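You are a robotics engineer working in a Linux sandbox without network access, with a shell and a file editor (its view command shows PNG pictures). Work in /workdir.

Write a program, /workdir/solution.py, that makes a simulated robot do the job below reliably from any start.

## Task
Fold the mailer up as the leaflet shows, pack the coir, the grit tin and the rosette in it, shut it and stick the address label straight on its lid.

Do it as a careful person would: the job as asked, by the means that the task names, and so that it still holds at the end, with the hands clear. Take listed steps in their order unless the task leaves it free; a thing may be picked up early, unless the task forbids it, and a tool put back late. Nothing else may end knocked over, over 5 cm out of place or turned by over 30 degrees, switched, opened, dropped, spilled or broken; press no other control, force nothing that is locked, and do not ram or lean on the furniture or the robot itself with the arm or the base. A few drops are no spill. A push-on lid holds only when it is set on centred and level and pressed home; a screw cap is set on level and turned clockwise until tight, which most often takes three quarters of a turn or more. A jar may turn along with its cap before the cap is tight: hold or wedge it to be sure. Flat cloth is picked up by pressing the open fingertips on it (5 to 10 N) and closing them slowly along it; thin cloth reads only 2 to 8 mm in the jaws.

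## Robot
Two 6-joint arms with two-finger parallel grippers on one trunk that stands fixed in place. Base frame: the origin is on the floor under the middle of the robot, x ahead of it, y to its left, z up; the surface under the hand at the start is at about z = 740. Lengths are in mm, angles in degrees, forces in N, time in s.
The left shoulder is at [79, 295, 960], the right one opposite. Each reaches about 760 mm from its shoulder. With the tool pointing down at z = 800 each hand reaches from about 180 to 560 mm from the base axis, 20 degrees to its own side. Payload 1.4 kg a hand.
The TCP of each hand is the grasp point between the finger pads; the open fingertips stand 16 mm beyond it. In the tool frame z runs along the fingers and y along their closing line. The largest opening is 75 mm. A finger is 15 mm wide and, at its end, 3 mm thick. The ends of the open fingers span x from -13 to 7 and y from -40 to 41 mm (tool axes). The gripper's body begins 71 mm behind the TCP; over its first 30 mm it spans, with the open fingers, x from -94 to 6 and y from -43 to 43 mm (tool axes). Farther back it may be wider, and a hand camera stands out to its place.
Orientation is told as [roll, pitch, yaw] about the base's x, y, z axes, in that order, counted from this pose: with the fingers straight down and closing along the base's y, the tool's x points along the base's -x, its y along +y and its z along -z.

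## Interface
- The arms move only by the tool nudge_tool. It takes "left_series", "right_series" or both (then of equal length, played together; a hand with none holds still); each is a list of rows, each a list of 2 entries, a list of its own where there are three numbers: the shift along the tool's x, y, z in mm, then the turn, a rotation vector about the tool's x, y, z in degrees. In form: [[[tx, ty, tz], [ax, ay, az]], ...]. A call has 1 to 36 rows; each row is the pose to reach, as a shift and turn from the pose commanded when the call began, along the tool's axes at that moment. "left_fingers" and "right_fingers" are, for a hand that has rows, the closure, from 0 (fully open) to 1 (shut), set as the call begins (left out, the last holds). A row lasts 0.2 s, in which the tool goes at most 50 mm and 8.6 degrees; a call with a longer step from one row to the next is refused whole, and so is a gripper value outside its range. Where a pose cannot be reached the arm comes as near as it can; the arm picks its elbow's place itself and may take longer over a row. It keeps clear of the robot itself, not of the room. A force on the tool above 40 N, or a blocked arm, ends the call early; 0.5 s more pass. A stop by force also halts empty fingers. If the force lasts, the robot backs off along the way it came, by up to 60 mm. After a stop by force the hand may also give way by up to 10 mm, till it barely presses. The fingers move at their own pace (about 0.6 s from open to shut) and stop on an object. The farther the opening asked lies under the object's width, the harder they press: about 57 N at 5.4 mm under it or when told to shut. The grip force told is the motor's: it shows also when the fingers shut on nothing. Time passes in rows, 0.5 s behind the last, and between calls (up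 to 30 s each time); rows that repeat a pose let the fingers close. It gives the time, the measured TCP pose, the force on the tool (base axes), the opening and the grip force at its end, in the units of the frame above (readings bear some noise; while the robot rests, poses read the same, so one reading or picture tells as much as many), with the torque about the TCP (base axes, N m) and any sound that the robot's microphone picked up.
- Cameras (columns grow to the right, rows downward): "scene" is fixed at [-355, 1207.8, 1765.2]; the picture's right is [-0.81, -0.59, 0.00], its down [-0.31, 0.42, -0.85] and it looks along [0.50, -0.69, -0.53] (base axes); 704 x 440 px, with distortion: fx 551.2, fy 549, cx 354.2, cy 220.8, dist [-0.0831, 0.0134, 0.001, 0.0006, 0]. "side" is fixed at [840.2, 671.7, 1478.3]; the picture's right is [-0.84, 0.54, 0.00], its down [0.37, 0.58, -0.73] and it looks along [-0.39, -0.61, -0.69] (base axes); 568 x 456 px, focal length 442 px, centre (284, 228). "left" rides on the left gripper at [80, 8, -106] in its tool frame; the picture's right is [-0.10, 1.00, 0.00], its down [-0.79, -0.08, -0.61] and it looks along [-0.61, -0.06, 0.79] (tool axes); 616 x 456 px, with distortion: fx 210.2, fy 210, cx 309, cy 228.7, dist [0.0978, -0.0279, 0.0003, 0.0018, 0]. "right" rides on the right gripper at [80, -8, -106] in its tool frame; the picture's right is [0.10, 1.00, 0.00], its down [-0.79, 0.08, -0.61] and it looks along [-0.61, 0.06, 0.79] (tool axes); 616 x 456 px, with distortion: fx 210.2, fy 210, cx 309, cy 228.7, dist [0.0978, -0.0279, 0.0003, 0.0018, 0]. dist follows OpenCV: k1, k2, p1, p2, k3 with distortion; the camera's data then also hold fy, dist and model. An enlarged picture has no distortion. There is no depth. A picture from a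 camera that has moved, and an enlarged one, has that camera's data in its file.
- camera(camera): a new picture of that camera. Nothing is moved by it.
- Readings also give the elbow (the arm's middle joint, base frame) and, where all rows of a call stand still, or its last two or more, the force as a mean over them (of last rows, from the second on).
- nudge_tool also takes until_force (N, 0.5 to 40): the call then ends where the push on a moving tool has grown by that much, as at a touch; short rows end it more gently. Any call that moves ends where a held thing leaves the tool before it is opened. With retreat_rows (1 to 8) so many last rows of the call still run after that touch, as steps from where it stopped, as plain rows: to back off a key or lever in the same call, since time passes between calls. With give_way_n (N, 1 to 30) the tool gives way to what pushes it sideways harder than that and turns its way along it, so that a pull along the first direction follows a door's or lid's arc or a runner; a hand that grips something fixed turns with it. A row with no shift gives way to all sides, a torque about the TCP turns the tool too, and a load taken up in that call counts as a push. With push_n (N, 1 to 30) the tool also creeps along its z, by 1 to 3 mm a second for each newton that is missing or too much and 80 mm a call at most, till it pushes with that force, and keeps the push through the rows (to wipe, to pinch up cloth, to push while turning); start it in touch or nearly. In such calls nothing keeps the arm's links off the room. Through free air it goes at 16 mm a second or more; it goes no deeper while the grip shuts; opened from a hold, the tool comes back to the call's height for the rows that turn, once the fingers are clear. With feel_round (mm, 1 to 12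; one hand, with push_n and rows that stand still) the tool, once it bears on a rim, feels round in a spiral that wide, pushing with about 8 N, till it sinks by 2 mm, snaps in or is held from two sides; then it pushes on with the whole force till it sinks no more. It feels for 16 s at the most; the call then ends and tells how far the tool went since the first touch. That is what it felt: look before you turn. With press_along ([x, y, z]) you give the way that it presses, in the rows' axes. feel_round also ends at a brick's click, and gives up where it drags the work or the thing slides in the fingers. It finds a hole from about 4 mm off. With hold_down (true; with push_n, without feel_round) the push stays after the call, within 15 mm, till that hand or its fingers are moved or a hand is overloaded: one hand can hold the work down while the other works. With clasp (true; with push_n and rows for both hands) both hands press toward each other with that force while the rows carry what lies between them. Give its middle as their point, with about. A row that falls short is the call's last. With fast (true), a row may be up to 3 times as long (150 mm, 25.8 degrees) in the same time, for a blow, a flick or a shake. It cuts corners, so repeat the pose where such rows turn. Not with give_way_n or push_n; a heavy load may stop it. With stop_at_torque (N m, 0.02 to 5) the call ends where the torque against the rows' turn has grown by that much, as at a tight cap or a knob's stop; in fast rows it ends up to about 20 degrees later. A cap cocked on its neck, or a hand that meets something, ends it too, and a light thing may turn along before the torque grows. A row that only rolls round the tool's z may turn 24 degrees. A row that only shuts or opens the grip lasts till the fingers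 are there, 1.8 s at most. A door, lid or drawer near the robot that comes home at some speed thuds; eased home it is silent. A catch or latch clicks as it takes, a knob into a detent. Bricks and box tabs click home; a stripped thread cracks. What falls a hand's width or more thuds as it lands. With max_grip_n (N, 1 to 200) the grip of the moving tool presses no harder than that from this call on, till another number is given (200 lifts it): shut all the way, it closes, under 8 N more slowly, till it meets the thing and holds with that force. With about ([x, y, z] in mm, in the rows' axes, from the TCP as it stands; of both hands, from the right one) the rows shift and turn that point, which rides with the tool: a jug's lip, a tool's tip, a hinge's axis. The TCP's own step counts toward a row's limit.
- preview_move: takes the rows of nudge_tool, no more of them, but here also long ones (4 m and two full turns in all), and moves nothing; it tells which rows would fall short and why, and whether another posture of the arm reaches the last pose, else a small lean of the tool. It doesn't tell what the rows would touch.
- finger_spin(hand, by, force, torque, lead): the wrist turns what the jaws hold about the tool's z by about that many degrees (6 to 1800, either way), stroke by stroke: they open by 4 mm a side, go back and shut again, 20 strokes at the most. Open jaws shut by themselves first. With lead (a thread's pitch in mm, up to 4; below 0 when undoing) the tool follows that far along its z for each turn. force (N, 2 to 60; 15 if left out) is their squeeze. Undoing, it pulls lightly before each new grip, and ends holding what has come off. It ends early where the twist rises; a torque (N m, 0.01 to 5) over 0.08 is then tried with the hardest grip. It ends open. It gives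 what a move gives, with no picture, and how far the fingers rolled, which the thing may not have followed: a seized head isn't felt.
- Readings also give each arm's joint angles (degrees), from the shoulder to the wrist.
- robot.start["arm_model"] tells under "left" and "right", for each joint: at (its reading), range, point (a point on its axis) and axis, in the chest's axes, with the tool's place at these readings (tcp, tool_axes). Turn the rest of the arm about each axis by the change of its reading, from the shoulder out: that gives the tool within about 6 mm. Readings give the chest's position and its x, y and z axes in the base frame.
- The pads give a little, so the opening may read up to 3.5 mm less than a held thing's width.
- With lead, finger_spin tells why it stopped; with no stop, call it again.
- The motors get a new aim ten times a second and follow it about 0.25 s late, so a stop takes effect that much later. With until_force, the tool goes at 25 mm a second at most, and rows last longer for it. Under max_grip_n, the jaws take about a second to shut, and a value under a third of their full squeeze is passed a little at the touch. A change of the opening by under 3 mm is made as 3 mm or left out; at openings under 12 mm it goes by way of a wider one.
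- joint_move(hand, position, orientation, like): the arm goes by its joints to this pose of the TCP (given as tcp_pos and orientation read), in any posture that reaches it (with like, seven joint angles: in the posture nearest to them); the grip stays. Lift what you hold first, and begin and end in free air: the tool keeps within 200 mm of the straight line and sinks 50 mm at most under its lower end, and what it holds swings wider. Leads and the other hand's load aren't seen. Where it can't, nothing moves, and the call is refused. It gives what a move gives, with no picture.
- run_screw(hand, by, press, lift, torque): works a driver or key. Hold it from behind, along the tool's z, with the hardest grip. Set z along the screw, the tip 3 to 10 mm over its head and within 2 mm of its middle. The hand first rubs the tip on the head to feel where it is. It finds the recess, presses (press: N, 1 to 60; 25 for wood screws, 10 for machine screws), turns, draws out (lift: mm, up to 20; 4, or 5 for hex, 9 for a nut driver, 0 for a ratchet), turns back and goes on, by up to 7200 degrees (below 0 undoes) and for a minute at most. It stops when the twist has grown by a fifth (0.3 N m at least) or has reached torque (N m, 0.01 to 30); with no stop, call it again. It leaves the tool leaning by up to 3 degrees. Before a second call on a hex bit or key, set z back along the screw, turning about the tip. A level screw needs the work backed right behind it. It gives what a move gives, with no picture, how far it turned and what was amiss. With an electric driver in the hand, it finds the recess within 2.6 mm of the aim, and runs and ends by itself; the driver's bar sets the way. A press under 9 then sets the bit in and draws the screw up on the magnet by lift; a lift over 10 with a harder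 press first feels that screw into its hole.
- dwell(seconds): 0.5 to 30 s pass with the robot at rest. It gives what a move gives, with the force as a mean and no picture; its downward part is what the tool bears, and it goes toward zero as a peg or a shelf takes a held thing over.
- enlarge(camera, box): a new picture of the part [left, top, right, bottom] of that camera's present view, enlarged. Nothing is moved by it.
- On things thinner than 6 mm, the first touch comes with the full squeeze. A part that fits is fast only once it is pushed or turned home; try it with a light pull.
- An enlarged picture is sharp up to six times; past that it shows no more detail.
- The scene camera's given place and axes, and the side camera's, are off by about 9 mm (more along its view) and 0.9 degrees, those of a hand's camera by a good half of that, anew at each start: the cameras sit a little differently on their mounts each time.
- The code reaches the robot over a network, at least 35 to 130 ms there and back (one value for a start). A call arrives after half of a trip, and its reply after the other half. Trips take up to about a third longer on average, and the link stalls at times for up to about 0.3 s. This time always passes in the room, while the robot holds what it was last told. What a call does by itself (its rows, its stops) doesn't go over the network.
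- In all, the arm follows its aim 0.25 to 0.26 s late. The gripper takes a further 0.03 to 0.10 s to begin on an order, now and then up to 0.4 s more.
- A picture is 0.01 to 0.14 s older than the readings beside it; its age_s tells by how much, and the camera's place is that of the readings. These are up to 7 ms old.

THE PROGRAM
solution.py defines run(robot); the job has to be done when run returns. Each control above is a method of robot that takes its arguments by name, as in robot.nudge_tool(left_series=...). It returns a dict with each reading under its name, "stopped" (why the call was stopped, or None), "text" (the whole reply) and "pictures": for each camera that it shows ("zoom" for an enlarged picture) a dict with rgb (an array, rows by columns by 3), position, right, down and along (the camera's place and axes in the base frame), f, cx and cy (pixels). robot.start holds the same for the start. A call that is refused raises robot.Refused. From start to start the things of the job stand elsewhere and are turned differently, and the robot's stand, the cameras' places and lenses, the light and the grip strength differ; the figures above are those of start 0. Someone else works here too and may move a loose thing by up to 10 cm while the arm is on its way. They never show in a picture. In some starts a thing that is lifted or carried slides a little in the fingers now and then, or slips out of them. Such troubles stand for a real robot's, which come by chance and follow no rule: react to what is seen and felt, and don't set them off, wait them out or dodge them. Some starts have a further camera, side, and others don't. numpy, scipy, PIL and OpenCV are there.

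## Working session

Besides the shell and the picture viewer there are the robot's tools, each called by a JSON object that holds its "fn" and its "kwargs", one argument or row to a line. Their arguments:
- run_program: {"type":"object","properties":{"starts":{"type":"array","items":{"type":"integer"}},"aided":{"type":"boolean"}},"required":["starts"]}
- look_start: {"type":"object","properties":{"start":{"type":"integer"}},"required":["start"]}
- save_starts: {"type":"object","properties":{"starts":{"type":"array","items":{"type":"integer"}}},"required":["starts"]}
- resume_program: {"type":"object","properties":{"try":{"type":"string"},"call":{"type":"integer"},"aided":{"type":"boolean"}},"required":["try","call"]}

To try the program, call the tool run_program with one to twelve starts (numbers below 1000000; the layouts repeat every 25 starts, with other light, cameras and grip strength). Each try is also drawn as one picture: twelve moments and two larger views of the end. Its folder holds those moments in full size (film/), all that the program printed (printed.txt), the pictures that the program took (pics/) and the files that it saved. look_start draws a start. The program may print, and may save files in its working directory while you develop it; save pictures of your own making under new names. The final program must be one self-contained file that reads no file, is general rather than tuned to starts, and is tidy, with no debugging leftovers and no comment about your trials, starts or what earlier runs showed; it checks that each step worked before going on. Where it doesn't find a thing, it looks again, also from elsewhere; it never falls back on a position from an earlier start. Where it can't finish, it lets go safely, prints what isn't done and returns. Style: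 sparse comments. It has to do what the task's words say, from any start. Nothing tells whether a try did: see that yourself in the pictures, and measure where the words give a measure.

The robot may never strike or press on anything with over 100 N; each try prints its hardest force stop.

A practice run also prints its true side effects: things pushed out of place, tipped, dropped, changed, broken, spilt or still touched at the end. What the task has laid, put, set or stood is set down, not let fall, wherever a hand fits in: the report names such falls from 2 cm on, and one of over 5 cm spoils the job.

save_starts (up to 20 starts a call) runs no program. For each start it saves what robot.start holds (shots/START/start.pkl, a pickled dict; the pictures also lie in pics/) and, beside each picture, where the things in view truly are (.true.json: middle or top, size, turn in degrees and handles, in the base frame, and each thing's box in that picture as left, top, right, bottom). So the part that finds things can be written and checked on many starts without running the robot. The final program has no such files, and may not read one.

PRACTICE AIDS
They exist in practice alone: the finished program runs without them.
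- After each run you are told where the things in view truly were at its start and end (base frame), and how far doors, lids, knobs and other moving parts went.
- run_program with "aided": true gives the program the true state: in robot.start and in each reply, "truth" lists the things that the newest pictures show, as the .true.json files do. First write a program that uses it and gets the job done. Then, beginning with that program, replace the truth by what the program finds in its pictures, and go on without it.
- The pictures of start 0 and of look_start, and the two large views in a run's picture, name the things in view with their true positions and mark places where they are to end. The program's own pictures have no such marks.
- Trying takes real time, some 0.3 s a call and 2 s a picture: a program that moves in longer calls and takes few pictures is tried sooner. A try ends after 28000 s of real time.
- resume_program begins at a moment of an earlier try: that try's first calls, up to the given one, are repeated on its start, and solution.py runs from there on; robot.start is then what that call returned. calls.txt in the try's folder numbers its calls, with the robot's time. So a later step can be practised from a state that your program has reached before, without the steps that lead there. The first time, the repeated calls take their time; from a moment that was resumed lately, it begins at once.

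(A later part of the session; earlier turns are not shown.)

```bash
cd /workdir && ./bs 180; W=190 ./sg 180_start67 pack | head -70
```

```text
## 180_start51 == end /558 t=939 stops:2 short:0
## 180_start53 == end /785 t=1398 stops:0 short:3
## 180_start60 == pack /605 t=998 stops:1 short:0
FAILED pack not packed: grit tin, rosette
  ALL front 89 | back 89 | lid -11 | left front ear 90 | left back ear 90 | left wing 4 | left outer 90 | left top 81 | left inner 98 | right front ear 90 | right back ear 90 | right outer 90 | right top 82 | right inner 97 | M [402.4   6.5] -0
--
FAILED pack not packed: grit tin, rosette
  ALL front 89 | back 89 | lid -11 | left front ear 90 | left back ear 90 | left wing 4 | left outer 90 | left top 81 | left inner 98 | right front ear 90 | right back ear 90 | right outer 90 | right top 82 | right inner 97 | M [402.4   6.5] -0
## 180_start61 == press /676 t=1157 stops:1 short:3
FAILED press the label is not seen straight on the lid
  ALL front 89 | back 91 | lid 91 | tuck 89 | left front ear 90 | left back ear 90 | left wing 89 | left outer 90 | left top 88 | left inner 91 | right front ear 90 | right back ear 90 | right wing 89 | right outer 90 | right top 86 | right inner 94 | M [401.9 158.8] 6
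--
FAILED press the label is not seen straight on the lid
  ALL front 89 | back 91 | lid 91 | tuck 89 | left front ear 90 | left back ear 90 | left wing 89 | left outer 90 | left top 88 | left inner 92 | right front ear 90 | right back ear 90 | right wing 89 | right outer 90 | right top 86 | right inner 94 | M [401.9 158.8] 6
## 180_start65 == shut_box /449 t=795 stops:0 short:0
FAILED shut_box the mailer is not to be seen as it should be
  ALL front 91 | back 89 | lid 21 | tuck 122 | left front ear 90 | left back ear 90 | left wing 83 | left outer 90 | left top 91 | left inner 89 | right front ear 90 | right back ear 90 | right wing 82 | right outer 90 | right top 94 | right inner 86 | M [360.9 178. ] 68
--
FAILED stock the mailer is not to be seen as it should be
## 180_start67 == pack /403 t=649 stops:2 short:33
FAILED pack not packed: coir, grit tin, rosette
  ALL front 89 | back 90 | lid -17 | left front ear 90 | left back ear 90 | left outer 90 | left top 79 | left inner 100 | right front ear 90 | right back ear 90 | right wing 3 | right outer 90 | right top 82 | right inner 97 | M [406.1  11.6] 0
--
FAILED pack not packed: coir, grit tin, rosette
  ALL front 89 | back 90 | lid -17 | left front ear 90 | left back ear 90 | left outer 90 | left top 79 | left inner 100 | right front ear 90 | right back ear 90 | right wing 3 | right outer 90 | right top 82 | right inner 97 | M [406.1  11.6] 0
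## 180_start68 == end /623 t=1033 stops:0 short:0
## 180_start69 == end /593 t=1004 stops:0 short:0
## 180_start71 == end /591 t=994 stops:0 short:0
## 180_start77 == end /637 t=1049 stops:4 short:0
## 180_start82 == end /569 t=1003 stops:0 short:0
## 180_start87 == end /576 t=1071 stops:0 short:0
== pack /282 t=499
283 aside:353 trav L -17 262 111 F 0 -1 2 w39.5
284 close_in:98 trav L -186 273 80 F 4 0 0 w67.5
285 SPY coir err [2.1 2.6] r0.3 [224.0, 290.0, 760.0] 0
286 fetch:346 go L -187 274 57 F 0 -1 3 w67.5 !! left h..(row 2: the arm would meet the robot's body; short by 12.0 mm and 0.0 degrees)
287 fetch:346 go L -186 274 57 F -1 -1 2 w67.5 !! left h..(row 1: the arm would meet the robot's body; short by 10.0 mm and 0.0 degrees)
288 fetch:346 feel L -186 274 56 F 0 -1 2 w67.5 !! left h..(row 2: the arm would meet the robot's body; short by 0.0 mm and 0.0 degrees)
289 fetch:346 feel L -186 274 54 F 0 -1 3 w67.5 !! left h..(row 3: the arm would meet the robot's body; short by 0.0 mm and 0.0 degrees)
290 fetch:346 feel L -186 274 54 F -1 0 2 w67.5 !! left h..(row 1: the arm would meet the robot's body; short by 0.0 mm and 0.0 degrees)
a finger landed on the coir
291 pack:385 jaws L -185 274 54 F 0 0 3 w74.5
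292 pack:385 go L -180 274 103 F 0 -1 -3 w74.5
293 aside:353 trav L -16 263 110 F -6 0 0 w74.5
294 approach:72 trav L -15 20 138 F -7 5 0 w0
295 unpacked:365 LOOK L q0.49 err 1 -1 r0.1 t0 Ltop=88/79 Linn=92/100
296 SPY coir None
296 SPY grit tin None
296 SPY rosette None
297 scout:87 trav L -15 381 194 F -5 -2 -3 w0
298 SPY coir None
299 scout:87 trav L -122 378 194 F 1 -1 2 w0
300 SPY coir err [-0.7  2.9] r0.1 [224.0, 290.0, 760.0] 0
301 scout:87 trav L -18 381 194 F 2 2 1 w0
302 SPY grit tin None
303 scout:87 trav L -122 378 193 F -3 -1 0 w0
304 SPY grit tin err [-1.5  2.8]  [307.0, 309.0, 760.0] 0
305 scout:87 trav L -17 380 193 F 5 2 2 w0
306 SPY rosette err [3.  2.1]  [388.0, 325.0, 766.0] 0
307 aside:353 trav L -17 267 111 F -4 0 0 w0
308 close_in:98 trav L -188 271 80 F 4 1 1 w67.8
309 SPY coir err [1.8 2.3] r-0.5 [224.0, 290.0, 760.0] 0
310 fetch:346 go L -188 270 61 F -1 0 2 w67.8 !! left h..(row 2: the arm would meet the robot's body; short by 16.0 mm and 0.0 degrees)
311 fetch:346 go L -187 270 61 F 0 0 2 w67.8 !! left h..(row 1: the arm would meet the robot's body; short by 11.0 mm and 0.0 degrees)
312 fetch:346 feel L -188 270 60 F 0 0 2 w67.8 !! left h..(row 1: the arm would meet the robot's body; short by 0.0 mm and 0.0 degrees)
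a finger landed on the coir
313 pack:385 jaws L -188 270 60 F 2 1 1 w74.8
314 pack:385 go L -181 271 104 F 0 -2 -2 w74.8
315 aside:353 trav L -19 262 111 F -6 0 0 w74.8
316 approach:72 trav L -15 20 139 F -6 6 0 w0
317 unpacked:365 LOOK L q0.49 err 1 -1 r0.1 t0 Ltop=88/79 Linn=93/100
318 SPY coir None
318 SPY grit tin None
318 SPY rosette None
319 scout:87 trav L -14 381 194 F -6 -2 -2 w0
320 SPY coir None
321 scout:87 trav L -121 378 195 F 1 -2 2 w0
322 SPY coir err [-0.3  3.5] r0.3 [224.0, 290.0, 760.0] 0
323 scout:87 trav L -17 381 194 F 2 1 0 w0
324 SPY grit tin None
325 scout:87 trav L -122 378 193 F 2 0 1 w0
326 SPY grit tin err [-0.2  2.2]  [307.0, 309.0, 760.0] 0
327 scout:87 trav L -17 381 194 F 4 2 1 w0
328 SPY rosette err [2.7 1.9]  [388.0, 325.0, 766.0] 0
329 aside:353 trav L -17 265 113 F -1 1 2 w0
330 close_in:98 trav L -187 273 81 F 3 0 0 w68.5
331 SPY coir err [2.1 2.7] r-0.7 [224.0, 290.0, 760.0] 0
332 fetch:346 go L -189 271 62 F 0 0 2 w68.5 !! left h..(row 2: the arm would meet the robot's body; short by 15.0 mm and 0.0 degrees)
333 fetch:346 go L -188 271 62 F 0 0 3 w68.5 !! left h..(row 1: the arm would meet the robot's body; short by 12.0 mm and 0.0 degrees)
334 fetch:346 feel L -188 272 61 F -1 0 3 w68.5 !! left h..(row 1: the arm would meet the robot's body; short by 0.0 mm and 0.0 degrees)
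a finger landed on the coir
335 pack:385 jaws L -188 271 61 F 0 0 2 w75
336 pack:385 go L -182 272 104 F -1 -1 -3 w75
337 aside:353 trav L -17 261 112 F -6 0 0 w75
338 approach:72 trav L -17 19 138 F -4 4 0 w0
339 unpacked:365 LOOK L q0.51 err 1 -1 r0.0 t0 Ltop=88/79 Linn=93/100
340 SPY coir None
340 SPY grit tin None
340 SPY rosette None
341 scout:87 trav L -13 379 195 F -5 -2 -2 w0
342 SPY coir None
```

```bash
cd /workdir && W=190 ./sg 180_start65 fold_flaps | head -150
```

```text
== fold_flaps /361 t=633
362 fold_flaps:430 trav L -50 214 177 F 2 0 -2 w0
363 fold_flaps:430 trav L -57 215 172 F 6 0 0 w0
364 approach:72 trav R -81 68 122 F 1 1 2 w29.7
365 hold_front:395 LOOK R q0.43 err -2 0 r-0.1 t0 
366 hold_front:395 go R -66 68 47 F -1 1 3 w29.7
367 hold_front:395 sett R -66 67 44 F -3 2 1 w29.7
368 hold_front:395 sett R -64 65 45 F -4 5 1 w29.7
369 hold_front:395 jaws R -66 64 45 F -4 4 2 w2.3 front=90 Rtop=83 yaw=1
370 tow:182 go R -67 63 45 F 5 -3 2 w2.3 x=388 y=6 yaw=6
371 approach:72 trav L -66 215 173 F 5 1 2 w0
372 bring:426 LOOK L q0.51 err -2 -3 r-1.0 t0 
373 approach:72 trav L -59 213 173 F -5 1 -2 w0
374 fold_wing:417 LOOK L q0.51 err -1 -2 r-0.7 t0 lid=-16/-16 Lwin=6/2?
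375 turn_wing:402 trav L 79 183 163 F -8 -1 -1 w43.7
376 turn_wing:402 go L 72 137 127 F -1 0 3 w43.7
377 turn_wing:402 jaws L 73 136 127 F -2 0 2 w2.1 Lwin=8
378 turn_wing:403 go L 28 117 126 F 2 -1 -4 w2.1 Lwin=56
379 turn_wing:404 jaws L 29 117 127 F -2 0 -3 w29.9 Lwin=50
380 turn_wing:404 leav L -1 138 166 F 3 -2 0 w29.9
381 approach:72 trav L -51 214 173 F -4 1 -1 w0 back=89 lid=-5
382 turn_wing:405 LOOK L q0.50 err 0 0 r-0.6 t0 lid=-6/-5 Lwin=49/50
383 squeeze_wing:412 trav L 68 194 149 F 1 -1 1 w59.6
384 squeeze_wing:412 go L 62 152 128 F 7 2 -2 w59.6
385 squeeze_wing:412 sett L 68 150 133 F -2 0 -3 w59.6
386 squeeze_wing:412 sett L 68 149 133 F 4 1 -2 w59.6
387 squeeze_wing:412 go L 71 50 136 F -8 2 0 w59.6 lid=-14 Lwin=139
388 squeeze_wing:413 insi L 68 46 135 F 3 2 1 w41.6 Lwin=145
389 squeeze_wing:413 insi L 66 46 135 F 6 0 0 w33.8 Lwin=149
390 squeeze_wing:413 insi L 66 46 135 F 7 -1 0 w33.6
391 squeeze_wing:414 insi L 67 55 133 F -2 -1 -2 w45.5 Lwin=140 x=386
392 squeeze_wing:414 leav L 68 176 157 F 1 0 2 w45.5 Lwin=83
393 approach:72 trav L -57 210 179 F 5 0 1 w0
394 approach:72 trav L -57 214 173 F 1 -1 2 w0
395 squeeze_wing:415 LOOK L q0.51 err 1 0 r0.0 t0 lid=-13/-14? Lwin=86/83
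396 leave_front:398 jaws R -67 64 45 F 2 -1 0 w30.4
397 leave_front:398 shif R -74 98 152 F -1 -1 -3 w30.4 lid=-11
398 leave_front:398 trav R -52 215 169 F -4 -1 -2 w30.4
399 approach:72 trav L -79 60 117 F 0 2 3 w29.9
400 hold_front:395 LOOK L q0.46 err 0 -1 r0.1 t0 
401 hold_front:395 go L -65 58 43 F -1 -1 3 w29.9
402 hold_front:395 sett L -63 55 44 F -4 2 2 w29.9
403 hold_front:395 jaws L -63 56 44 F -1 0 1 w2.3 x=388
404 tow:182 go L -65 56 44 F -3 0 1 w2.3 y=24 yaw=-3
405 approach:72 trav R -71 219 169 F 6 0 1 w30.4
406 bring:426 LOOK R q0.46 err -2 0 r0.0 t0 
407 tow:182 go L -64 56 45 F -2 1 0 w2.3 x=382 y=20
408 approach:72 trav R -62 215 170 F 5 0 1 w30.4
409 bring:426 LOOK R q0.47 err -2 0 r-0.4 t0 
410 approach:72 trav R -61 214 170 F -1 1 -3 w0
411 fold_wing:417 LOOK R q0.47 err -1 1 r-0.4 t0 lid=-13/-11 Rwin=1/0?
412 turn_wing:402 trav R 76 184 163 F -7 -2 -1 w44.4
413 turn_wing:402 go R 70 134 127 F 4 0 1 w44.4
414 turn_wing:402 jaws R 74 135 127 F -4 1 0 w2.1 Rwin=5
415 turn_wing:403 go R 30 117 128 F -1 1 -3 w2.1 Rwin=56
416 turn_wing:404 jaws R 29 116 128 F -1 0 -4 w30.1 Rwin=49
417 turn_wing:404 leav R -1 139 166 F 3 -3 0 w30.1
418 approach:72 trav R -49 217 169 F -5 1 -2 w0 lid=-4
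419 turn_wing:405 LOOK R q0.49 err -1 0 r0.3 t0 lid=-6/-4 Rwin=47/49
420 squeeze_wing:412 trav R 68 191 151 F -8 -3 0 w60.5 x=379
421 squeeze_wing:412 go R 64 149 132 F 6 2 -1 w60.5
422 squeeze_wing:412 sett R 67 149 133 F -1 0 -3 w60.5
423 squeeze_wing:412 go R 70 52 135 F -6 4 2 w60.5 lid=-13 Rwin=138
424 squeeze_wing:413 insi R 66 47 133 F 4 1 0 w42.6 Rwin=145
425 squeeze_wing:413 insi R 63 46 134 F 7 -1 0 w33.8 Rwin=149
426 squeeze_wing:413 insi R 64 46 134 F 7 -3 0 w33.6 lid=-11
427 squeeze_wing:414 insi R 66 55 132 F 5 -3 -2 w45.5 Rwin=139
428 squeeze_wing:414 leav R 69 177 154 F -7 -3 1 w45.5 Rwin=83
429 approach:72 trav R -56 214 172 F 6 1 0 w0
430 squeeze_wing:415 LOOK R q0.49 err -2 1 r-0.4 t0 lid=-13/-12? Rwin=84/83
431 approach:72 trav R -53 214 172 F -4 2 -1 w55.9
432 fold_tuck:442 LOOK R q0.48 err -2 1 r0.6 t0 lid=-13/-12? tuck=2/2?
433 fold_tuck:443 trav R 99 77 277 F -5 2 -3 w55.9
434 fold_tuck:443 go R 97 34 224 F 0 1 3 w55.9
435 fold_tuck:443 jaws R 93 34 224 F 0 0 4 w2.1 tuck=15
436 fold_tuck:444 go R 51 38 216 F 0 -5 0 w2.1 lid=-4 tuck=54 x=384
437 fold_tuck:445 jaws R 51 34 215 F 0 -2 -4 w29.9 tuck=52
438 fold_tuck:445 leav R 8 68 258 F 5 -3 1 w29.9 x=381
439 approach:72 trav R -54 215 171 F -2 1 1 w29.9
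440 fold_tuck:445 LOOK R q0.47 err -1 1 r-0.6 t0 lid=-6/-4 tuck=51/52?
441 tow:182 go L -64 56 44 F -5 2 4 w2.3 x=394 y=10 yaw=1
442 approach:72 trav R -37 213 171 F -5 0 -1 w29.9
443 bring:426 LOOK R q0.47 err 0 2 r-0.2 t0 
444 tow:182 go L -63 57 44 F -5 1 4 w2.3 x=403
445 approach:72 trav R -50 211 171 F -5 -1 -1 w29.9
446 bring:426 LOOK R q0.47 err 0 1 r-0.2 t0 
447 leave_front:398 jaws L -64 57 44 F 0 0 0 w30.4
448 leave_front:398 shif L -69 91 152 F -1 -1 -3 w30.4
449 leave_front:398 trav L -53 215 170 F -6 0 -1 w30.4
== shut_box /449 t=795
450 approach:72 trav L -53 215 170 F -5 0 -2 w30.4
451 pinch_tuck:452 LOOK L q0.54 err 1 -2 r-0.7 t0 lid=-5/-5? tuck=49/52?
452 pinch_tuck:453 trav L 77 10 288 F -6 6 -5 w74.5
453 pinch_tuck:453 go L 91 11 259 F -1 -1 2 w74.5
454 pinch_tuck:453 sett L 92 8 256 F -8 7 -4 w74.5
455 pinch_tuck:453 sett L 93 6 257 F -8 8 -4 w74.5
456 pinch_tuck:454 go L 26 9 201 F -6 7 0 w74.5 lid=18 tuck=78
457 pinch_tuck:455 insi L 38 9 198 F -9 7 0 w65.5 lid=12 tuck=90
458 pinch_tuck:455 insi L 43 9 189 F -10 7 0 w55.7 lid=10 tuck=105
459 pinch_tuck:455 insi L 38 9 175 F -10 7 1 w43.7 lid=12 tuck=124
460 pinch_tuck:457 LOOK L q0.44 err 4 3 r-0.2 t0 lid=12/12 tuck=122/124
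461 pinch_tuck:458 insi L 30 12 156 F 4 -4 5 w36.8 tuck=136
462 pinch_tuck:458 insi L 23 12 143 F 7 -6 4 w33.4 lid=21 tuck=146
463 pinch_tuck:460 LOOK L q0.42 err 2 1 r-0.5 t0 lid=21/21 tuck=145/146
464 shut:464 insi L 18 11 135 F 5 -3 5 w33.4 tuck=149 y=8
465 shut:464 insi L 26 11 121 F 6 -4 2 w33.6 tuck=151 x=383
466 shut:464 insi L 19 12 111 F 1 -1 6 w33.6 lid=32 Lwin=87 Ltop=91 Linn=89 Rwin=86 Rtop=95
467 shut:464 insi L 15 12 101 F 0 1 8 w33.6 lid=41 Rwin=88
468 shut:464 insi L 12 12 91 F 0 0 8 w33.6 lid=51
469 shut:465 LOOK L q0.31 err 17 -11 r0.2 t0 lid=70/51 tuck=152/151
470 shut:467 trav R 54 55 156 F -7 4 -2 w0
471 shut:467 go R 36 55 93 F 4 -1 6 w0 lid=55 tuck=153 Rinn=86
472 shut:467 insi L 10 11 115 F 3 -5 -3 w33.4 lid=35 tuck=150 x=339 y=5 tilt=7
473 shut:468 go R 68 57 67 F 0 1 3 w0
474 shut:468 hold R 68 57 51 F 0 1 3 w0
475 shut:468 hold R 73 57 41 F 0 1 3 w0 x=335
476 shut:468 hold R 79 57 32 F 0 1 4 w0 tuck=152 x=329 tilt=4
477 shut:468 hold R 85 59 25 F 0 1 4 w0 tuck=155 x=323 y=8
478 shut:468 hold R 91 59 15 F 0 1 4 w0 lid=33 tuck=157 x=317 tilt=1
479 shut:468 hold R 98 57 6 F 0 1 4 w0 tuck=159 Rwin=86 x=312
480 shut:468 hold R 102 56 4 F 6 -2 7 w0
481 shut:468 hold R 104 56 4 F 5 -2 18 w0
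482 shut:469 go L 19 22 139 F 1 -4 -2 w33.1 lid=22 tuck=162 Lwin=83 Rwin=83 x=323 y=59 yaw=-2 tilt=11
483 shut:469 trav L 24 27 169 F -1 1 0 w33.4 lid=20 tuck=124 x=361 y=177 yaw=67 tilt=0
484 shut:469 unho R -185 133 69 F -1 0 -4 w0
485 approach:72 trav R -373 138 173 F 2 3 -2 w0
486 shut:470 LOOK R q0.11 err -159 -91 r-67.8 t0 lid=83/20 tuck=88/123 Lwin=90/83 Rwin=90/83
487 look:61 go R -373 138 174 F 1 2 -1 w0
488 look:61 trav R -373 138 174 F 1 2 -1 w0 tuck=122
489 shut:470 LOOK R q0.11 err -154 -92 r-69.6 t0 lid=85/20 tuck=88/122 Lwin=90/83 Rwin=90/83
490 look:61 go R -373 138 174 F 0 1 -1 w0
491 look:61 trav R -383 115 199 F 3 5 0 w0
492 shut:470 LOOK R q0.11 err -159 -89 r-69.6 t0 lid=100/21 tuck=90/122 Lwin=90/83 Rwin=90/83
493 look:61 go R -384 114 199 F 0 2 -1 w0
494 look:61 trav R -393 93 223 F 2 4 0 w0
FAILED shut_box the mailer is not to be seen as it should be
  ALL front 91 | back 89 | lid 21 | tuck 122 | left front ear 90 | left back ear 90 | left wing 83 | left outer 90 | left top 91 | left inner 89 | right front ear 90 | right back ear 90 | ri
497 release:557 jaws L 21 29 169 F -1 3 -1 w61.4 lid=22 tuck=98
498 release:559 go L 24 32 202 F -1 -1 -4 w61.4
499 release:559 go R -398 93 257 F 2 0 -3 w0
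500 approach:72 trav R -376 133 176 F -1 -1 3 w0
501 approach:72 trav R -374 138 170 F -1 0 3 w0
502 take_stock:565 LOOK R q0.19 err -161 -91 r-68.9 t0 back=124/89 lid=75/22 tuck=77/98 Lwin=89/83 Rwin=88/82
503 look:61 go R -374 137 170 F -1 -1 0 w0
504 look:61 trav R -374 137 169 F 0 -1 1 w0
505 take_stock:565 LOOK R q0.13 err -144 -121 r-70.9 t0 back=59/89 lid=59/22 tuck=90/98 Lwin=88/83 Rwin=105/82
506 look:61 go R -374 137 169 F 0 0 0 w0
507 look:61 trav R -382 117 193 F 1 5 0 w0
508 take_stock:565 LOOK R q0.11 err -157 -89 r-68.8 t0 back=90/89 lid=113/22 tuck=90/98 Lwin=89/83 Rwin=88/82 Rtop=87/94
509 look:61 go R -382 117 193 F 1 2 -1 w0
```

```bash
cd /workdir && for d in runs/180_*; do echo "## $d"; grep -E "squeeze_wing:41[345]" $d/log.txt | cut -c1-110 | sed 's/squeeze_wing//' | awk '{printf "%s | ", $0} /LOOK/{print ""}' | sed -E 's/[0-9]+ :41[345] (insi|leav) [LR] [-0-9]+ [-0-9]+ [-0-9]+ F [-0-9]+ [-0-9]+ [-0-9]+//g' | cut -c1-250; done
```

```text
## runs/180_start51
 w41.6 Lwin=144 |  w28.8 lid=-9 Lwin=151 |  w18.9 lid=-6 Lwin=160 |  w46 lid=-10 Lwin=140 |  w46 Lwin=85 x=383 | 374 :415 LOOK L q0.52 err 2 1 r0.0 t0 lid=-10/-9 Lwin=87/85 Rtop=86/80 Rinn=92/100 | 
 w41.9 Rwin=142 |  w29 lid=-8 Rwin=150 |  w19.1 lid=-4 Rwin=160 |  w46.2 lid=-9 Rwin=139 |  w46.2 Rwin=85 | 407 :415 LOOK R q0.56 err -1 1 r0.8 t0 lid=-11/-9? Linn=92/98 Rwin=86/85 | 
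## runs/180_start53
 w41.8 Lwin=153 |  w33.3 Lwin=156 |  w33.3 |  w46.2 Lwin=145 |  w46.2 Lwin=88 | 581 :415 LOOK L q0.54 err 2 1 r0.2 t0 lid=-4/-3 Lwin=92/88 | 
 w41.8 Rwin=142 |  w28.9 lid=-3 Rwin=151 |  w19 lid=0 Rwin=164 x=378 |  w46.2 lid=-3 Rwin=143 |  w46.2 Rwin=89 | 621 :415 LOOK R q0.52 err -1 0 r0.4 t0 lid=-4/-3 Rwin=90/89 | 
## runs/180_start60
## runs/180_start61
 w41.9 Lwin=145 |  w33.5 Lwin=149 yaw=3 |  w33.5 |  w45.6 Lwin=140 |  w45.5 Lwin=83 | 446 :415 LOOK L q0.48 err 1 -3 r-0.6 t0 lid=-6/-5 Lwin=86/83 | 
 w41.7 lid=-3 Rwin=140 |  w29.4 lid=0 Rwin=151 |  w17.2 Rwin=163 |  w46.3 lid=-4 Rwin=138 |  w46.1 Rwin=87 | 480 :415 LOOK R q0.52 err 1 1 r-0.1 t1 lid=-5/-5 Linn=90/97 Rwin=88/87 | 
## runs/180_start65
 w41.6 Lwin=145 |  w33.8 Lwin=149 |  w33.6 |  w45.5 Lwin=140 x=386 |  w45.5 Lwin=83 | 395 :415 LOOK L q0.51 err 1 0 r0.0 t0 lid=-13/-14? Lwin=86/83 | 
 w42.6 Rwin=145 |  w33.8 Rwin=149 |  w33.6 lid=-11 |  w45.5 Rwin=139 |  w45.5 Rwin=83 | 430 :415 LOOK R q0.49 err -2 1 r-0.4 t0 lid=-13/-12? Rwin=84/83 | 
## runs/180_start67
## runs/180_start68
 w41.8 Lwin=147 |  w33.5 Lwin=151 |  w33.2 lid=-4 y=3 yaw=4 |  w46.5 Lwin=140 |  w46.2 Lwin=85 | 402 :415 LOOK L q0.49 err 1 1 r0.2 t0 lid=-5/-5 Lwin=85/85 Rbe=100/90 Rinn=92/99 | 
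 w42 Rwin=144 |  w33.5 Rwin=149 |  w33.2 |  w46.5 Rwin=138 |  w46.2 Rwin=83 | 440 :415 LOOK R q0.53 err 0 2 r0.9 t1 lid=-5/-5 Rwin=84/83 | 
## runs/180_start69
 w41.5 Lwin=144 |  w28.6 lid=-10 Lwin=152 |  w18.7 lid=-7 Lwin=161 |  w45.9 lid=-11 Lwin=141 |  w45.9 Lwin=86 | 405 :415 LOOK L q0.50 err 0 -1 r0.7 t0 lid=-12/-11 Lwin=89/86? | 
 w42.2 Rwin=144 |  w29.2 lid=-10 Rwin=151 |  w19.4 lid=-7 Rwin=160 |  w46.2 lid=-11 Rwin=141 |  w46.2 Rwin=86 | 438 :415 LOOK R q0.50 err -1 0 r0.4 t0 lid=-12/-11? Ltop=87/75 Linn=92/104 Rwin=87/86 | 
## runs/180_start71
 w42 Lwin=143 |  w28.8 lid=-10 Lwin=151 |  w19.2 lid=-8 Lwin=161 |  w46 lid=-12 Lwin=139 |  w46 Lwin=85 | 404 :415 LOOK L q0.51 err -1 0 r0.3 t0 lid=-13/-12 Lwin=88/85? Rbe=96/90 Rtop=87/80 Rinn=92/100 | 
 w41.6 Rwin=143 |  w28.8 Rwin=151 |  w18.8 lid=-7 Rwin=160 |  w45.6 lid=-11 Rwin=138 |  w45.6 Rwin=85 | 437 :415 LOOK R q0.58 err -1 1 r0.1 t0 lid=-12/-11 Rwin=87/85? | 
## runs/180_start77
 w42 Lwin=146 |  w33.4 lid=-8 Lwin=150 |  w33.2 |  w46.4 Lwin=139 |  w46.2 Lwin=83 | 443 :415 LOOK L q0.48 err 0 1 r-0.1 t0 lid=-7/-6 Lwin=86/83 Rinn=91/99 | 
 w41.6 Rwin=143 |  w28.6 lid=-6 Rwin=151 |  w18.9 lid=-3 Rwin=161 |  w46 lid=-7 Rwin=140 x=380 |  w46 Rwin=86 | 481 :415 LOOK R q0.52 err -1 1 r0.2 t0 lid=-7/-6 Linn=91/98 Rwin=87/86 | 
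## runs/180_start82
 w42.4 Lwin=144 |  w28.8 lid=-11 Lwin=152 |  w19.2 lid=-9 Lwin=161 |  w46.4 lid=-12 Lwin=140 |  w46.4 Lwin=87 | 382 :415 LOOK L q0.53 err 1 0 r0.7 t0 lid=-14/-12 Lwin=90/87? | 
 w41.6 Rwin=146 |  w28.8 Rwin=153 |  w16.8 lid=-8 Rwin=164 |  w46 lid=-11 Rwin=143 |  w46 Rwin=89 | 416 :415 LOOK R q0.49 err 0 1 r1.0 t0 lid=-13/-11? Linn=91/99 Rwin=91/89 | 
## runs/180_start87
 w42 Lwin=144 |  w29.2 lid=-10 Lwin=151 |  w19.3 lid=-7 Lwin=161 |  w46.4 lid=-11 Lwin=141 |  w46.3 Lwin=86 | 384 :415 LOOK L q0.47 err -1 1 r-0.8 t0 lid=-13/-11 Lwin=88/86? Rtop=87/77 Rinn=92/102 | 
 w42.2 Rwin=143 |  w29.3 Rwin=150 |  w17.2 lid=-6 Rwin=163 |  w46.1 lid=-10 Rwin=140 |  w46.1 Rwin=88 | 418 :415 LOOK R q0.50 err -1 0 r-0.5 t0 lid=-11/-10? Linn=91/99 Rwin=89/88 | 
```

```bash
cd /workdir && for s in 51 68 69 71 82; do echo "## $s"; W=150 ./sg 180_start$s shut_box turn_box | sed -n 2,40p | grep -v "sett\|trav"; done
```

```text
## 51
428 pinch_tuck:452 LOOK L q0.57 err 3 2 r0.3 t0 lid=-4/-4? tuck=51/51? Linn=91/98 Rtop=87/80 Rinn=91/100
430 pinch_tuck:453 go L 89 13 256 F 0 0 4 w75
431 pinch_tuck:454 go L 28 16 203 F -5 6 0 w75 lid=17 tuck=75
432 pinch_tuck:455 insi L 40 16 199 F -8 7 -1 w66 lid=10 tuck=86
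433 pinch_tuck:455 insi L 44 16 189 F -10 7 0 w55.9 lid=8 tuck=101
434 pinch_tuck:455 insi L 39 16 174 F -9 7 1 w44.2 lid=10 tuck=117
435 pinch_tuck:457 LOOK L q0.44 err 3 1 r0.5 t0 lid=11/10 tuck=115/117 Linn=91/98 Rtop=87/80
436 pinch_tuck:458 insi L 26 16 157 F 2 -4 6 w37.3 lid=19 tuck=128
437 pinch_tuck:458 insi L 26 15 143 F 7 -6 5 w34.3 back=91 tuck=143 x=398
438 pinch_tuck:460 LOOK L q0.45 err 0 -3 r0.3 t0 lid=19/18 tuck=142/143 Rtop=87/79
439 shut:464 insi L 9 14 131 F 6 -4 3 w34 lid=33 Rwin=87 x=395 y=9
440 shut:464 insi L -2 15 119 F 4 -3 2 w34 lid=44 Lwin=88
441 shut:464 insi L -9 15 106 F 1 -3 4 w34 lid=54
442 shut:464 insi L -13 15 96 F -2 2 8 w34 lid=61
443 shut:464 insi L -17 14 85 F -1 3 5 w34 lid=70 x=397
444 shut:465 LOOK L q0.44 err -2 -1 r0.4 t0 lid=71/70 tuck=141/143
446 shut:467 go R 7 46 94 F 2 1 5 w0
447 shut:467 insi L -57 12 116 F 3 -5 -3 w33.6 tuck=104
448 shut:468 go R 6 45 72 F -6 3 10 w0 lid=91 tuck=89 Rwin=89
449 shut:468 hold R 6 45 72 F -5 4 10 w0
450 shut:468 hold R 6 46 72 F 0 1 18 w0
451 shut:469 go L -59 77 141 F 1 -5 -1 w33.6
453 shut:469 unho R 8 44 136 F 0 2 -3 w0
455 shut:470 LOOK R q0.53 err 0 0 r0.2 t0 lid=91/91? tuck=92/88? Rtop=87/79 Rinn=92/100
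== turn_box /455 t=793
## 68
461 pinch_tuck:452 LOOK L q0.53 err 2 -1 r0.2 t0 lid=-2/-2? tuck=49/51? Rinn=92/98
463 pinch_tuck:453 go L 87 12 260 F -1 1 0 w74.5
466 pinch_tuck:454 go L 26 11 200 F -6 6 0 w74.5 back=91 lid=19 tuck=75
467 pinch_tuck:455 insi L 38 12 196 F -9 7 0 w66.5 lid=13 tuck=88
468 pinch_tuck:455 insi L 43 11 187 F -9 7 0 w56.5 lid=10 tuck=103
469 pinch_tuck:455 insi L 38 11 173 F -8 5 3 w43.8 lid=13 tuck=121
470 pinch_tuck:457 LOOK L q0.44 err 3 -2 r0.3 t0 lid=15/13 tuck=118/121
471 pinch_tuck:458 insi L 29 11 157 F -3 0 5 w37 lid=15 tuck=131
472 pinch_tuck:458 insi L 22 9 143 F 6 -5 6 w32.2 lid=22 tuck=145
473 pinch_tuck:460 LOOK L q0.45 err 0 -3 r0.1 t0 lid=24/22 tuck=144/145
474 shut:464 insi L 18 10 135 F 7 -4 7 w32.5 lid=25 tuck=147 Rtop=89
475 shut:464 insi L 0 10 118 F 4 -4 3 w32.5 lid=44 Lwin=88 Rwin=88
476 shut:464 insi L -8 10 104 F 2 -4 2 w32.5 lid=55
477 shut:464 insi L -12 10 94 F 0 0 6 w32.5 lid=62
478 shut:464 insi L -15 10 82 F -1 0 6 w32.5 lid=72
479 shut:465 LOOK L q0.42 err 0 0 r0.2 t0 lid=74/72 tuck=145/146 Rwin=83/89
481 shut:467 go R 8 50 90 F 1 1 7 w0 lid=74 Rinn=91
482 shut:467 insi L -59 3 114 F 2 -5 -4 w35.2 tuck=102 x=402
483 shut:468 go R 7 49 72 F 1 3 18 w0 lid=91 tuck=89
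484 shut:468 hold R 8 49 73 F -3 4 11 w0
485 shut:468 hold R 7 50 72 F 1 2 17 w0
486 shut:469 go L -63 67 140 F 1 -4 -1 w35.2
488 shut:469 unho R 9 48 134 F 1 0 -4 w0
490 shut:470 LOOK R q0.53 err 1 1 r1.0 t0 lid=91/91? tuck=90/89?
== turn_box /490 t=842
## 69
459 pinch_tuck:452 LOOK L q0.57 err 3 0 r0.4 t0 lid=-5/-5? tuck=48/51? Ltop=87/75 Linn=91/104
461 pinch_tuck:453 go L 95 12 260 F -2 0 2 w74.8
464 pinch_tuck:454 go L 27 14 202 F -1 0 3 w74.8 lid=16 tuck=76
465 pinch_tuck:455 insi L 36 13 199 F -8 6 -1 w65.6 lid=11 tuck=84 x=406 y=10
466 pinch_tuck:455 insi L 40 13 189 F -9 7 0 w55.8 lid=8 tuck=98
467 pinch_tuck:455 insi L 34 13 174 F -11 6 0 w43.9 lid=11 tuck=115
468 pinch_tuck:457 LOOK L q0.42 err 2 1 r1.0 t0 lid=11/11 tuck=113/115 Ltop=87/75 Linn=91/104
469 pinch_tuck:458 insi L 27 13 158 F -5 3 4 w37.1 lid=16 tuck=129
470 pinch_tuck:458 insi L 19 12 144 F 8 -6 5 w34.3 lid=23 tuck=140
471 pinch_tuck:460 LOOK L q0.43 err 1 -3 r0.8 t0 lid=23/23 tuck=140/140 Ltop=87/75 Linn=91/105
472 shut:464 insi L 4 11 132 F 5 -4 5 w34.3 back=91 lid=35
473 shut:464 insi L -7 11 118 F 2 -4 3 w34.3 lid=46 Rwin=88
474 shut:464 insi L -14 11 105 F 2 -4 2 w34.3 lid=55 Lwin=88
475 shut:464 insi L -17 11 96 F 0 1 5 w34.3 lid=62
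476 shut:464 insi L -20 12 84 F -1 1 5 w34.3 lid=69 y=8
477 shut:465 LOOK L q0.39 err 0 0 r1.0 t0 lid=68/69 tuck=140/140 Ltop=87/75 Linn=91/105
479 shut:467 go R 9 47 93 F 4 0 6 w0 lid=73
480 shut:467 insi L -50 5 103 F 1 -2 -1 w34 tuck=103 x=412 !! row 5 (left hand): the held thing left the tool
481 shut:467 insi L -66 8 117 F 3 -5 -3 w34
482 shut:468 go R 6 47 74 F 0 2 7 w0 lid=91 tuck=89
483 shut:468 hold R 6 47 73 F 1 2 10 w0
484 shut:468 hold R 6 48 72 F -1 1 19 w0
485 shut:469 go L -68 71 143 F 0 -5 0 w34
487 shut:469 unho R 7 46 137 F 0 0 -3 w0
489 shut:470 LOOK R q0.49 err 0 1 r0.4 t0 lid=89/91? tuck=87/89? Ltop=86/75 Linn=91/105
== turn_box /489 t=855
## 71
455 pinch_tuck:452 LOOK L q0.53 err 1 1 r-0.5 t0 lid=-5/-5? tuck=49/52? Rtop=88/79 Rinn=92/100
457 pinch_tuck:453 go L 91 12 259 F 0 0 3 w74.8
460 pinch_tuck:454 go L 25 13 202 F -7 7 -1 w74.8 lid=16 tuck=77
461 pinch_tuck:455 insi L 33 12 199 F -7 7 -1 w65.6 lid=11 tuck=83 x=402 y=8 yaw=3
462 pinch_tuck:455 insi L 37 12 189 F -9 7 -1 w55.6 lid=9 tuck=98
463 pinch_tuck:455 insi L 32 12 175 F -6 2 4 w43.6 lid=12 tuck=114
464 pinch_tuck:457 LOOK L q0.40 err 4 2 r-0.1 t0 lid=13/12 tuck=112/114 Rtop=88/79
465 pinch_tuck:458 insi L 29 12 158 F 0 -1 6 w36.8 lid=16 tuck=131
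466 pinch_tuck:458 insi L 24 13 143 F -4 3 0 w34.4 back=91 lid=19 tuck=143 !! row 3 (left hand): the held thing left the tool
467 pinch_tuck:458 insi L 27 13 146 F -9 8 -1 w34.4 lid=16 x=399
468 pinch_tuck:460 LOOK L q0.42 err 2 -5 r-0.0 t0 lid=22/16 tuck=146/142 Rtop=88/79
469 shut:464 insi L 9 13 134 F 4 -5 5 w34.4 lid=28 x=394 y=5
470 shut:464 insi L -3 13 119 F 0 2 4 w33.6 lid=42 Lwin=88 Rwin=88
471 shut:464 insi L -8 13 106 F 1 -4 3 w34 lid=52 tuck=146
472 shut:464 insi L -12 13 97 F -1 1 6 w34 lid=59
473 shut:464 insi L -15 14 86 F -3 1 7 w34 lid=67 x=399 y=2
474 shut:465 LOOK L q0.33 err 0 1 r-0.3 t0 lid=68/67 tuck=145/146 Lout=98/90
477 shut:467 go R 5 47 89 F 5 0 7 w0 lid=75
478 shut:467 insi L -64 5 117 F 4 -6 -2 w33.6 tuck=102 x=404 y=5 yaw=-0
479 shut:468 go R 4 48 71 F 0 3 18 w0 lid=91 tuck=89
480 shut:468 hold R 4 48 73 F -2 3 11 w0
481 shut:468 hold R 4 49 71 F 1 0 16 w0
482 shut:469 go L -69 70 144 F 1 -6 -2 w33.6
484 shut:469 unho R 5 45 137 F -1 0 -3 w0
486 shut:470 LOOK R q0.55 err -1 2 r0.5 t0 lid=87/91? tuck=88/89? Lout=97/90 Rtop=87/79 Rinn=92/100
== turn_box /486 t=851
## 82
437 pinch_tuck:452 LOOK L q0.54 err 2 0 r0.4 t0 lid=-5/-5? tuck=49/52? Ltop=87/81 Linn=92/98
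439 pinch_tuck:453 go L 91 13 259 F 0 0 3 w75.2
441 pinch_tuck:454 go L 27 12 202 F -7 7 -1 w75.2 lid=17 tuck=77
442 pinch_tuck:455 insi L 35 12 198 F -8 7 -1 w66 lid=12 tuck=86 x=404 y=8 yaw=3
443 pinch_tuck:455 insi L 39 12 189 F -10 6 0 w56 lid=9 tuck=100
444 pinch_tuck:455 insi L 34 12 174 F -10 7 0 w44 lid=12 tuck=116
445 pinch_tuck:457 LOOK L q0.44 err 2 3 r0.3 t0 lid=11/12 tuck=114/116 Ltop=87/81 Linn=92/98
446 pinch_tuck:458 insi L 26 14 157 F -9 7 1 w37.2 lid=17 tuck=130
447 pinch_tuck:458 insi L 21 13 143 F 6 -6 6 w32.4 lid=23 tuck=144
448 pinch_tuck:460 LOOK L q0.42 err 1 2 r0.3 t0 lid=24/23 tuck=146/144 Linn=92/98
449 shut:464 insi L 6 13 132 F 5 -5 3 w32.8 lid=35
450 shut:464 insi L -4 14 118 F 3 -4 4 w32.8 lid=47
451 shut:464 insi L -11 14 105 F 3 -4 2 w32.8 lid=57
452 shut:464 insi L -15 14 95 F -1 1 6 w32.8 lid=64
453 shut:464 insi L -18 14 84 F -2 2 5 w32.8 lid=72 Lwin=89
454 shut:465 LOOK L q0.39 err 1 1 r0.2 t0 lid=68/72 tuck=140/143 Lout=96/90 Linn=92/98
456 shut:467 go R 10 45 92 F 6 -1 4 w0
457 shut:467 insi L -59 10 116 F 3 -5 -2 w35.2 tuck=103
458 shut:468 go R 9 44 73 F -6 4 9 w0 lid=91 tuck=89
459 shut:468 hold R 9 43 72 F -5 3 10 w0
460 shut:468 hold R 9 44 72 F 0 0 18 w0
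461 shut:469 go L -60 74 142 F 2 -5 0 w35.2
463 shut:469 unho R 11 41 135 F 0 1 -4 w0
465 shut:470 LOOK R q0.49 err -1 1 r1.2 t0 lid=87/91? tuck=89/89? Lout=96/90 Linn=92/98
== turn_box /465 t=859
```

```bash
cd /workdir && for d in runs/180_* runs/179_*; do grep -E "roll:26[01]|roll:25[0-9] insi" $d/log.txt | grep insi | sed -E 's/.* (w[0-9.]+).*/\1/' | tr '\n' ' '; echo; done; sed -n '/388/,/392/p' runs/180_start65/calls.txt | head -12 | cut -c1-260
```

```text
w60 w60.3 w50.8 w46 w32.2 w19.1 w60 w52.2 w45.8 w32.9 w19.6 
w60.2 w52 w46.2 w32.6 w16.3 w60.2 w52.4 w44.5 w33 w19 
w60.1 w51.5 w45.6 w32 w18.3 w60.1 w51.9 w45.6 w32 w16.8 w16.8 
w60.1 w50.2 w45.8 w32.2 w19.2 w19.2 w60.2 w52.3 w45.6 w31.7 w17.2 w17.2 
w60 w50.4 w45.3 w30.8 w18.2 w60 w52.2 w46.2 w31.1 w16.8 w16.8 
w59.8 w50.5 w46 w31.8 w18 w60 w52 w45.8 w32 w18 w18 
w60 w52 w46.2 w32.2 w17.8 w17.8 w60.2 w52.5 w46 w32 w18 w18 
w60.2 w52 w46.2 w32.3 w16.3 w60.2 w52 w46.2 w32.3 w19 
w60.8 w59.2 w52 w46 w30.4 w18.4 w60 w50.4 w45.6 w32.4 w16.8 w16.4 
w60.3 w50.2 w46.9 w31 w18.9 w60.1 w51.9 w46.2 w32.3 w18.9 
w60 w50.4 w46 w32 w17.6 w17.6 w60 w52 w46.4 w32.8 w31.2 w16.8 w16.8 
w60.1 w60.2 w51.8 w46.6 w31.7 w17.9 w59.8 w51.8 w44.5 w30.6 w18.4 
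w60.2 w50.2 w45.4 w32.3 w16.5 w60.2 w52.8 w45.9 w31.4 w18.2 w18.2 
w60.1 w52.4 w46.8 w31.9 w18.3 w60.1 w52.1 w45.9 w31.9 w18.3 w18.3 
w60.1 w52.8 w46 w30.2 w17.7 w60.1 w50.3 w44.2 w30.7 w17.9 w17.7 
w60.1 w52.8 w45.9 w32 w19.1 w60.1 w52.5 w46.9 w32.3 w19.5 
w60.3 w51.9 w46.2 w33 w17.7 w60.3 w51.9 w46.2 w32.1 w17.4 w17.4 
w59.8 w52.1 w46.5 w32.5 w18.2 w17.8 w60.2 w52.1 w44.1 w31.8 w17.5 w17.5 w56 w56 w50 w45.1 w31.1 w16.8 w16.4 
w60.4 w50.5 w50.5 w47.1 w32.3 w18.2 w60 w52.1 w46 w30.4 w17.9 w17.9 
w60 w52.2 w44.6 w32.3 w16.7 w60 w51.9 w46 w32.1 w16.5 w16.5 w56 w56 w50.2 w46.4 w30.2 w17.3 w17.3 
w60.1 w52.9 w46.9 w32.2 w18.9 w60.1 w51.9 w46 w32.2 w17.9 w17.9 w17.9 w55.9 w55.9 w49.9 w45.9 w32.1 w18.9 
w60.1 w51.9 w46 w32.1 w17.2 w17.2 w60.1 w52.3 w45.6 w31.9 w17.9 w17.9 
w60.2 w53 w46.1 w33.3 w16.3 w60 w52.2 w44.2 w32.5 w19 
w60.1 w60.1 w51.9 w46 w30.8 w17.2 w17.2 w59.7 w51.9 w46 w32.4 w19.1 
198 388.2 s nudge_tool
199 389.6 s nudge_tool
200 391.4 s nudge_tool
201 393.0 s nudge_tool
202 394.9 s nudge_tool
203 396.5 s nudge_tool
204 398.1 s nudge_tool
205 399.9 s nudge_tool
206 401.3 s nudge_tool
207 402.9 s nudge_tool
208 404.7 s nudge_tool
209 405.9 s nudge_tool
```

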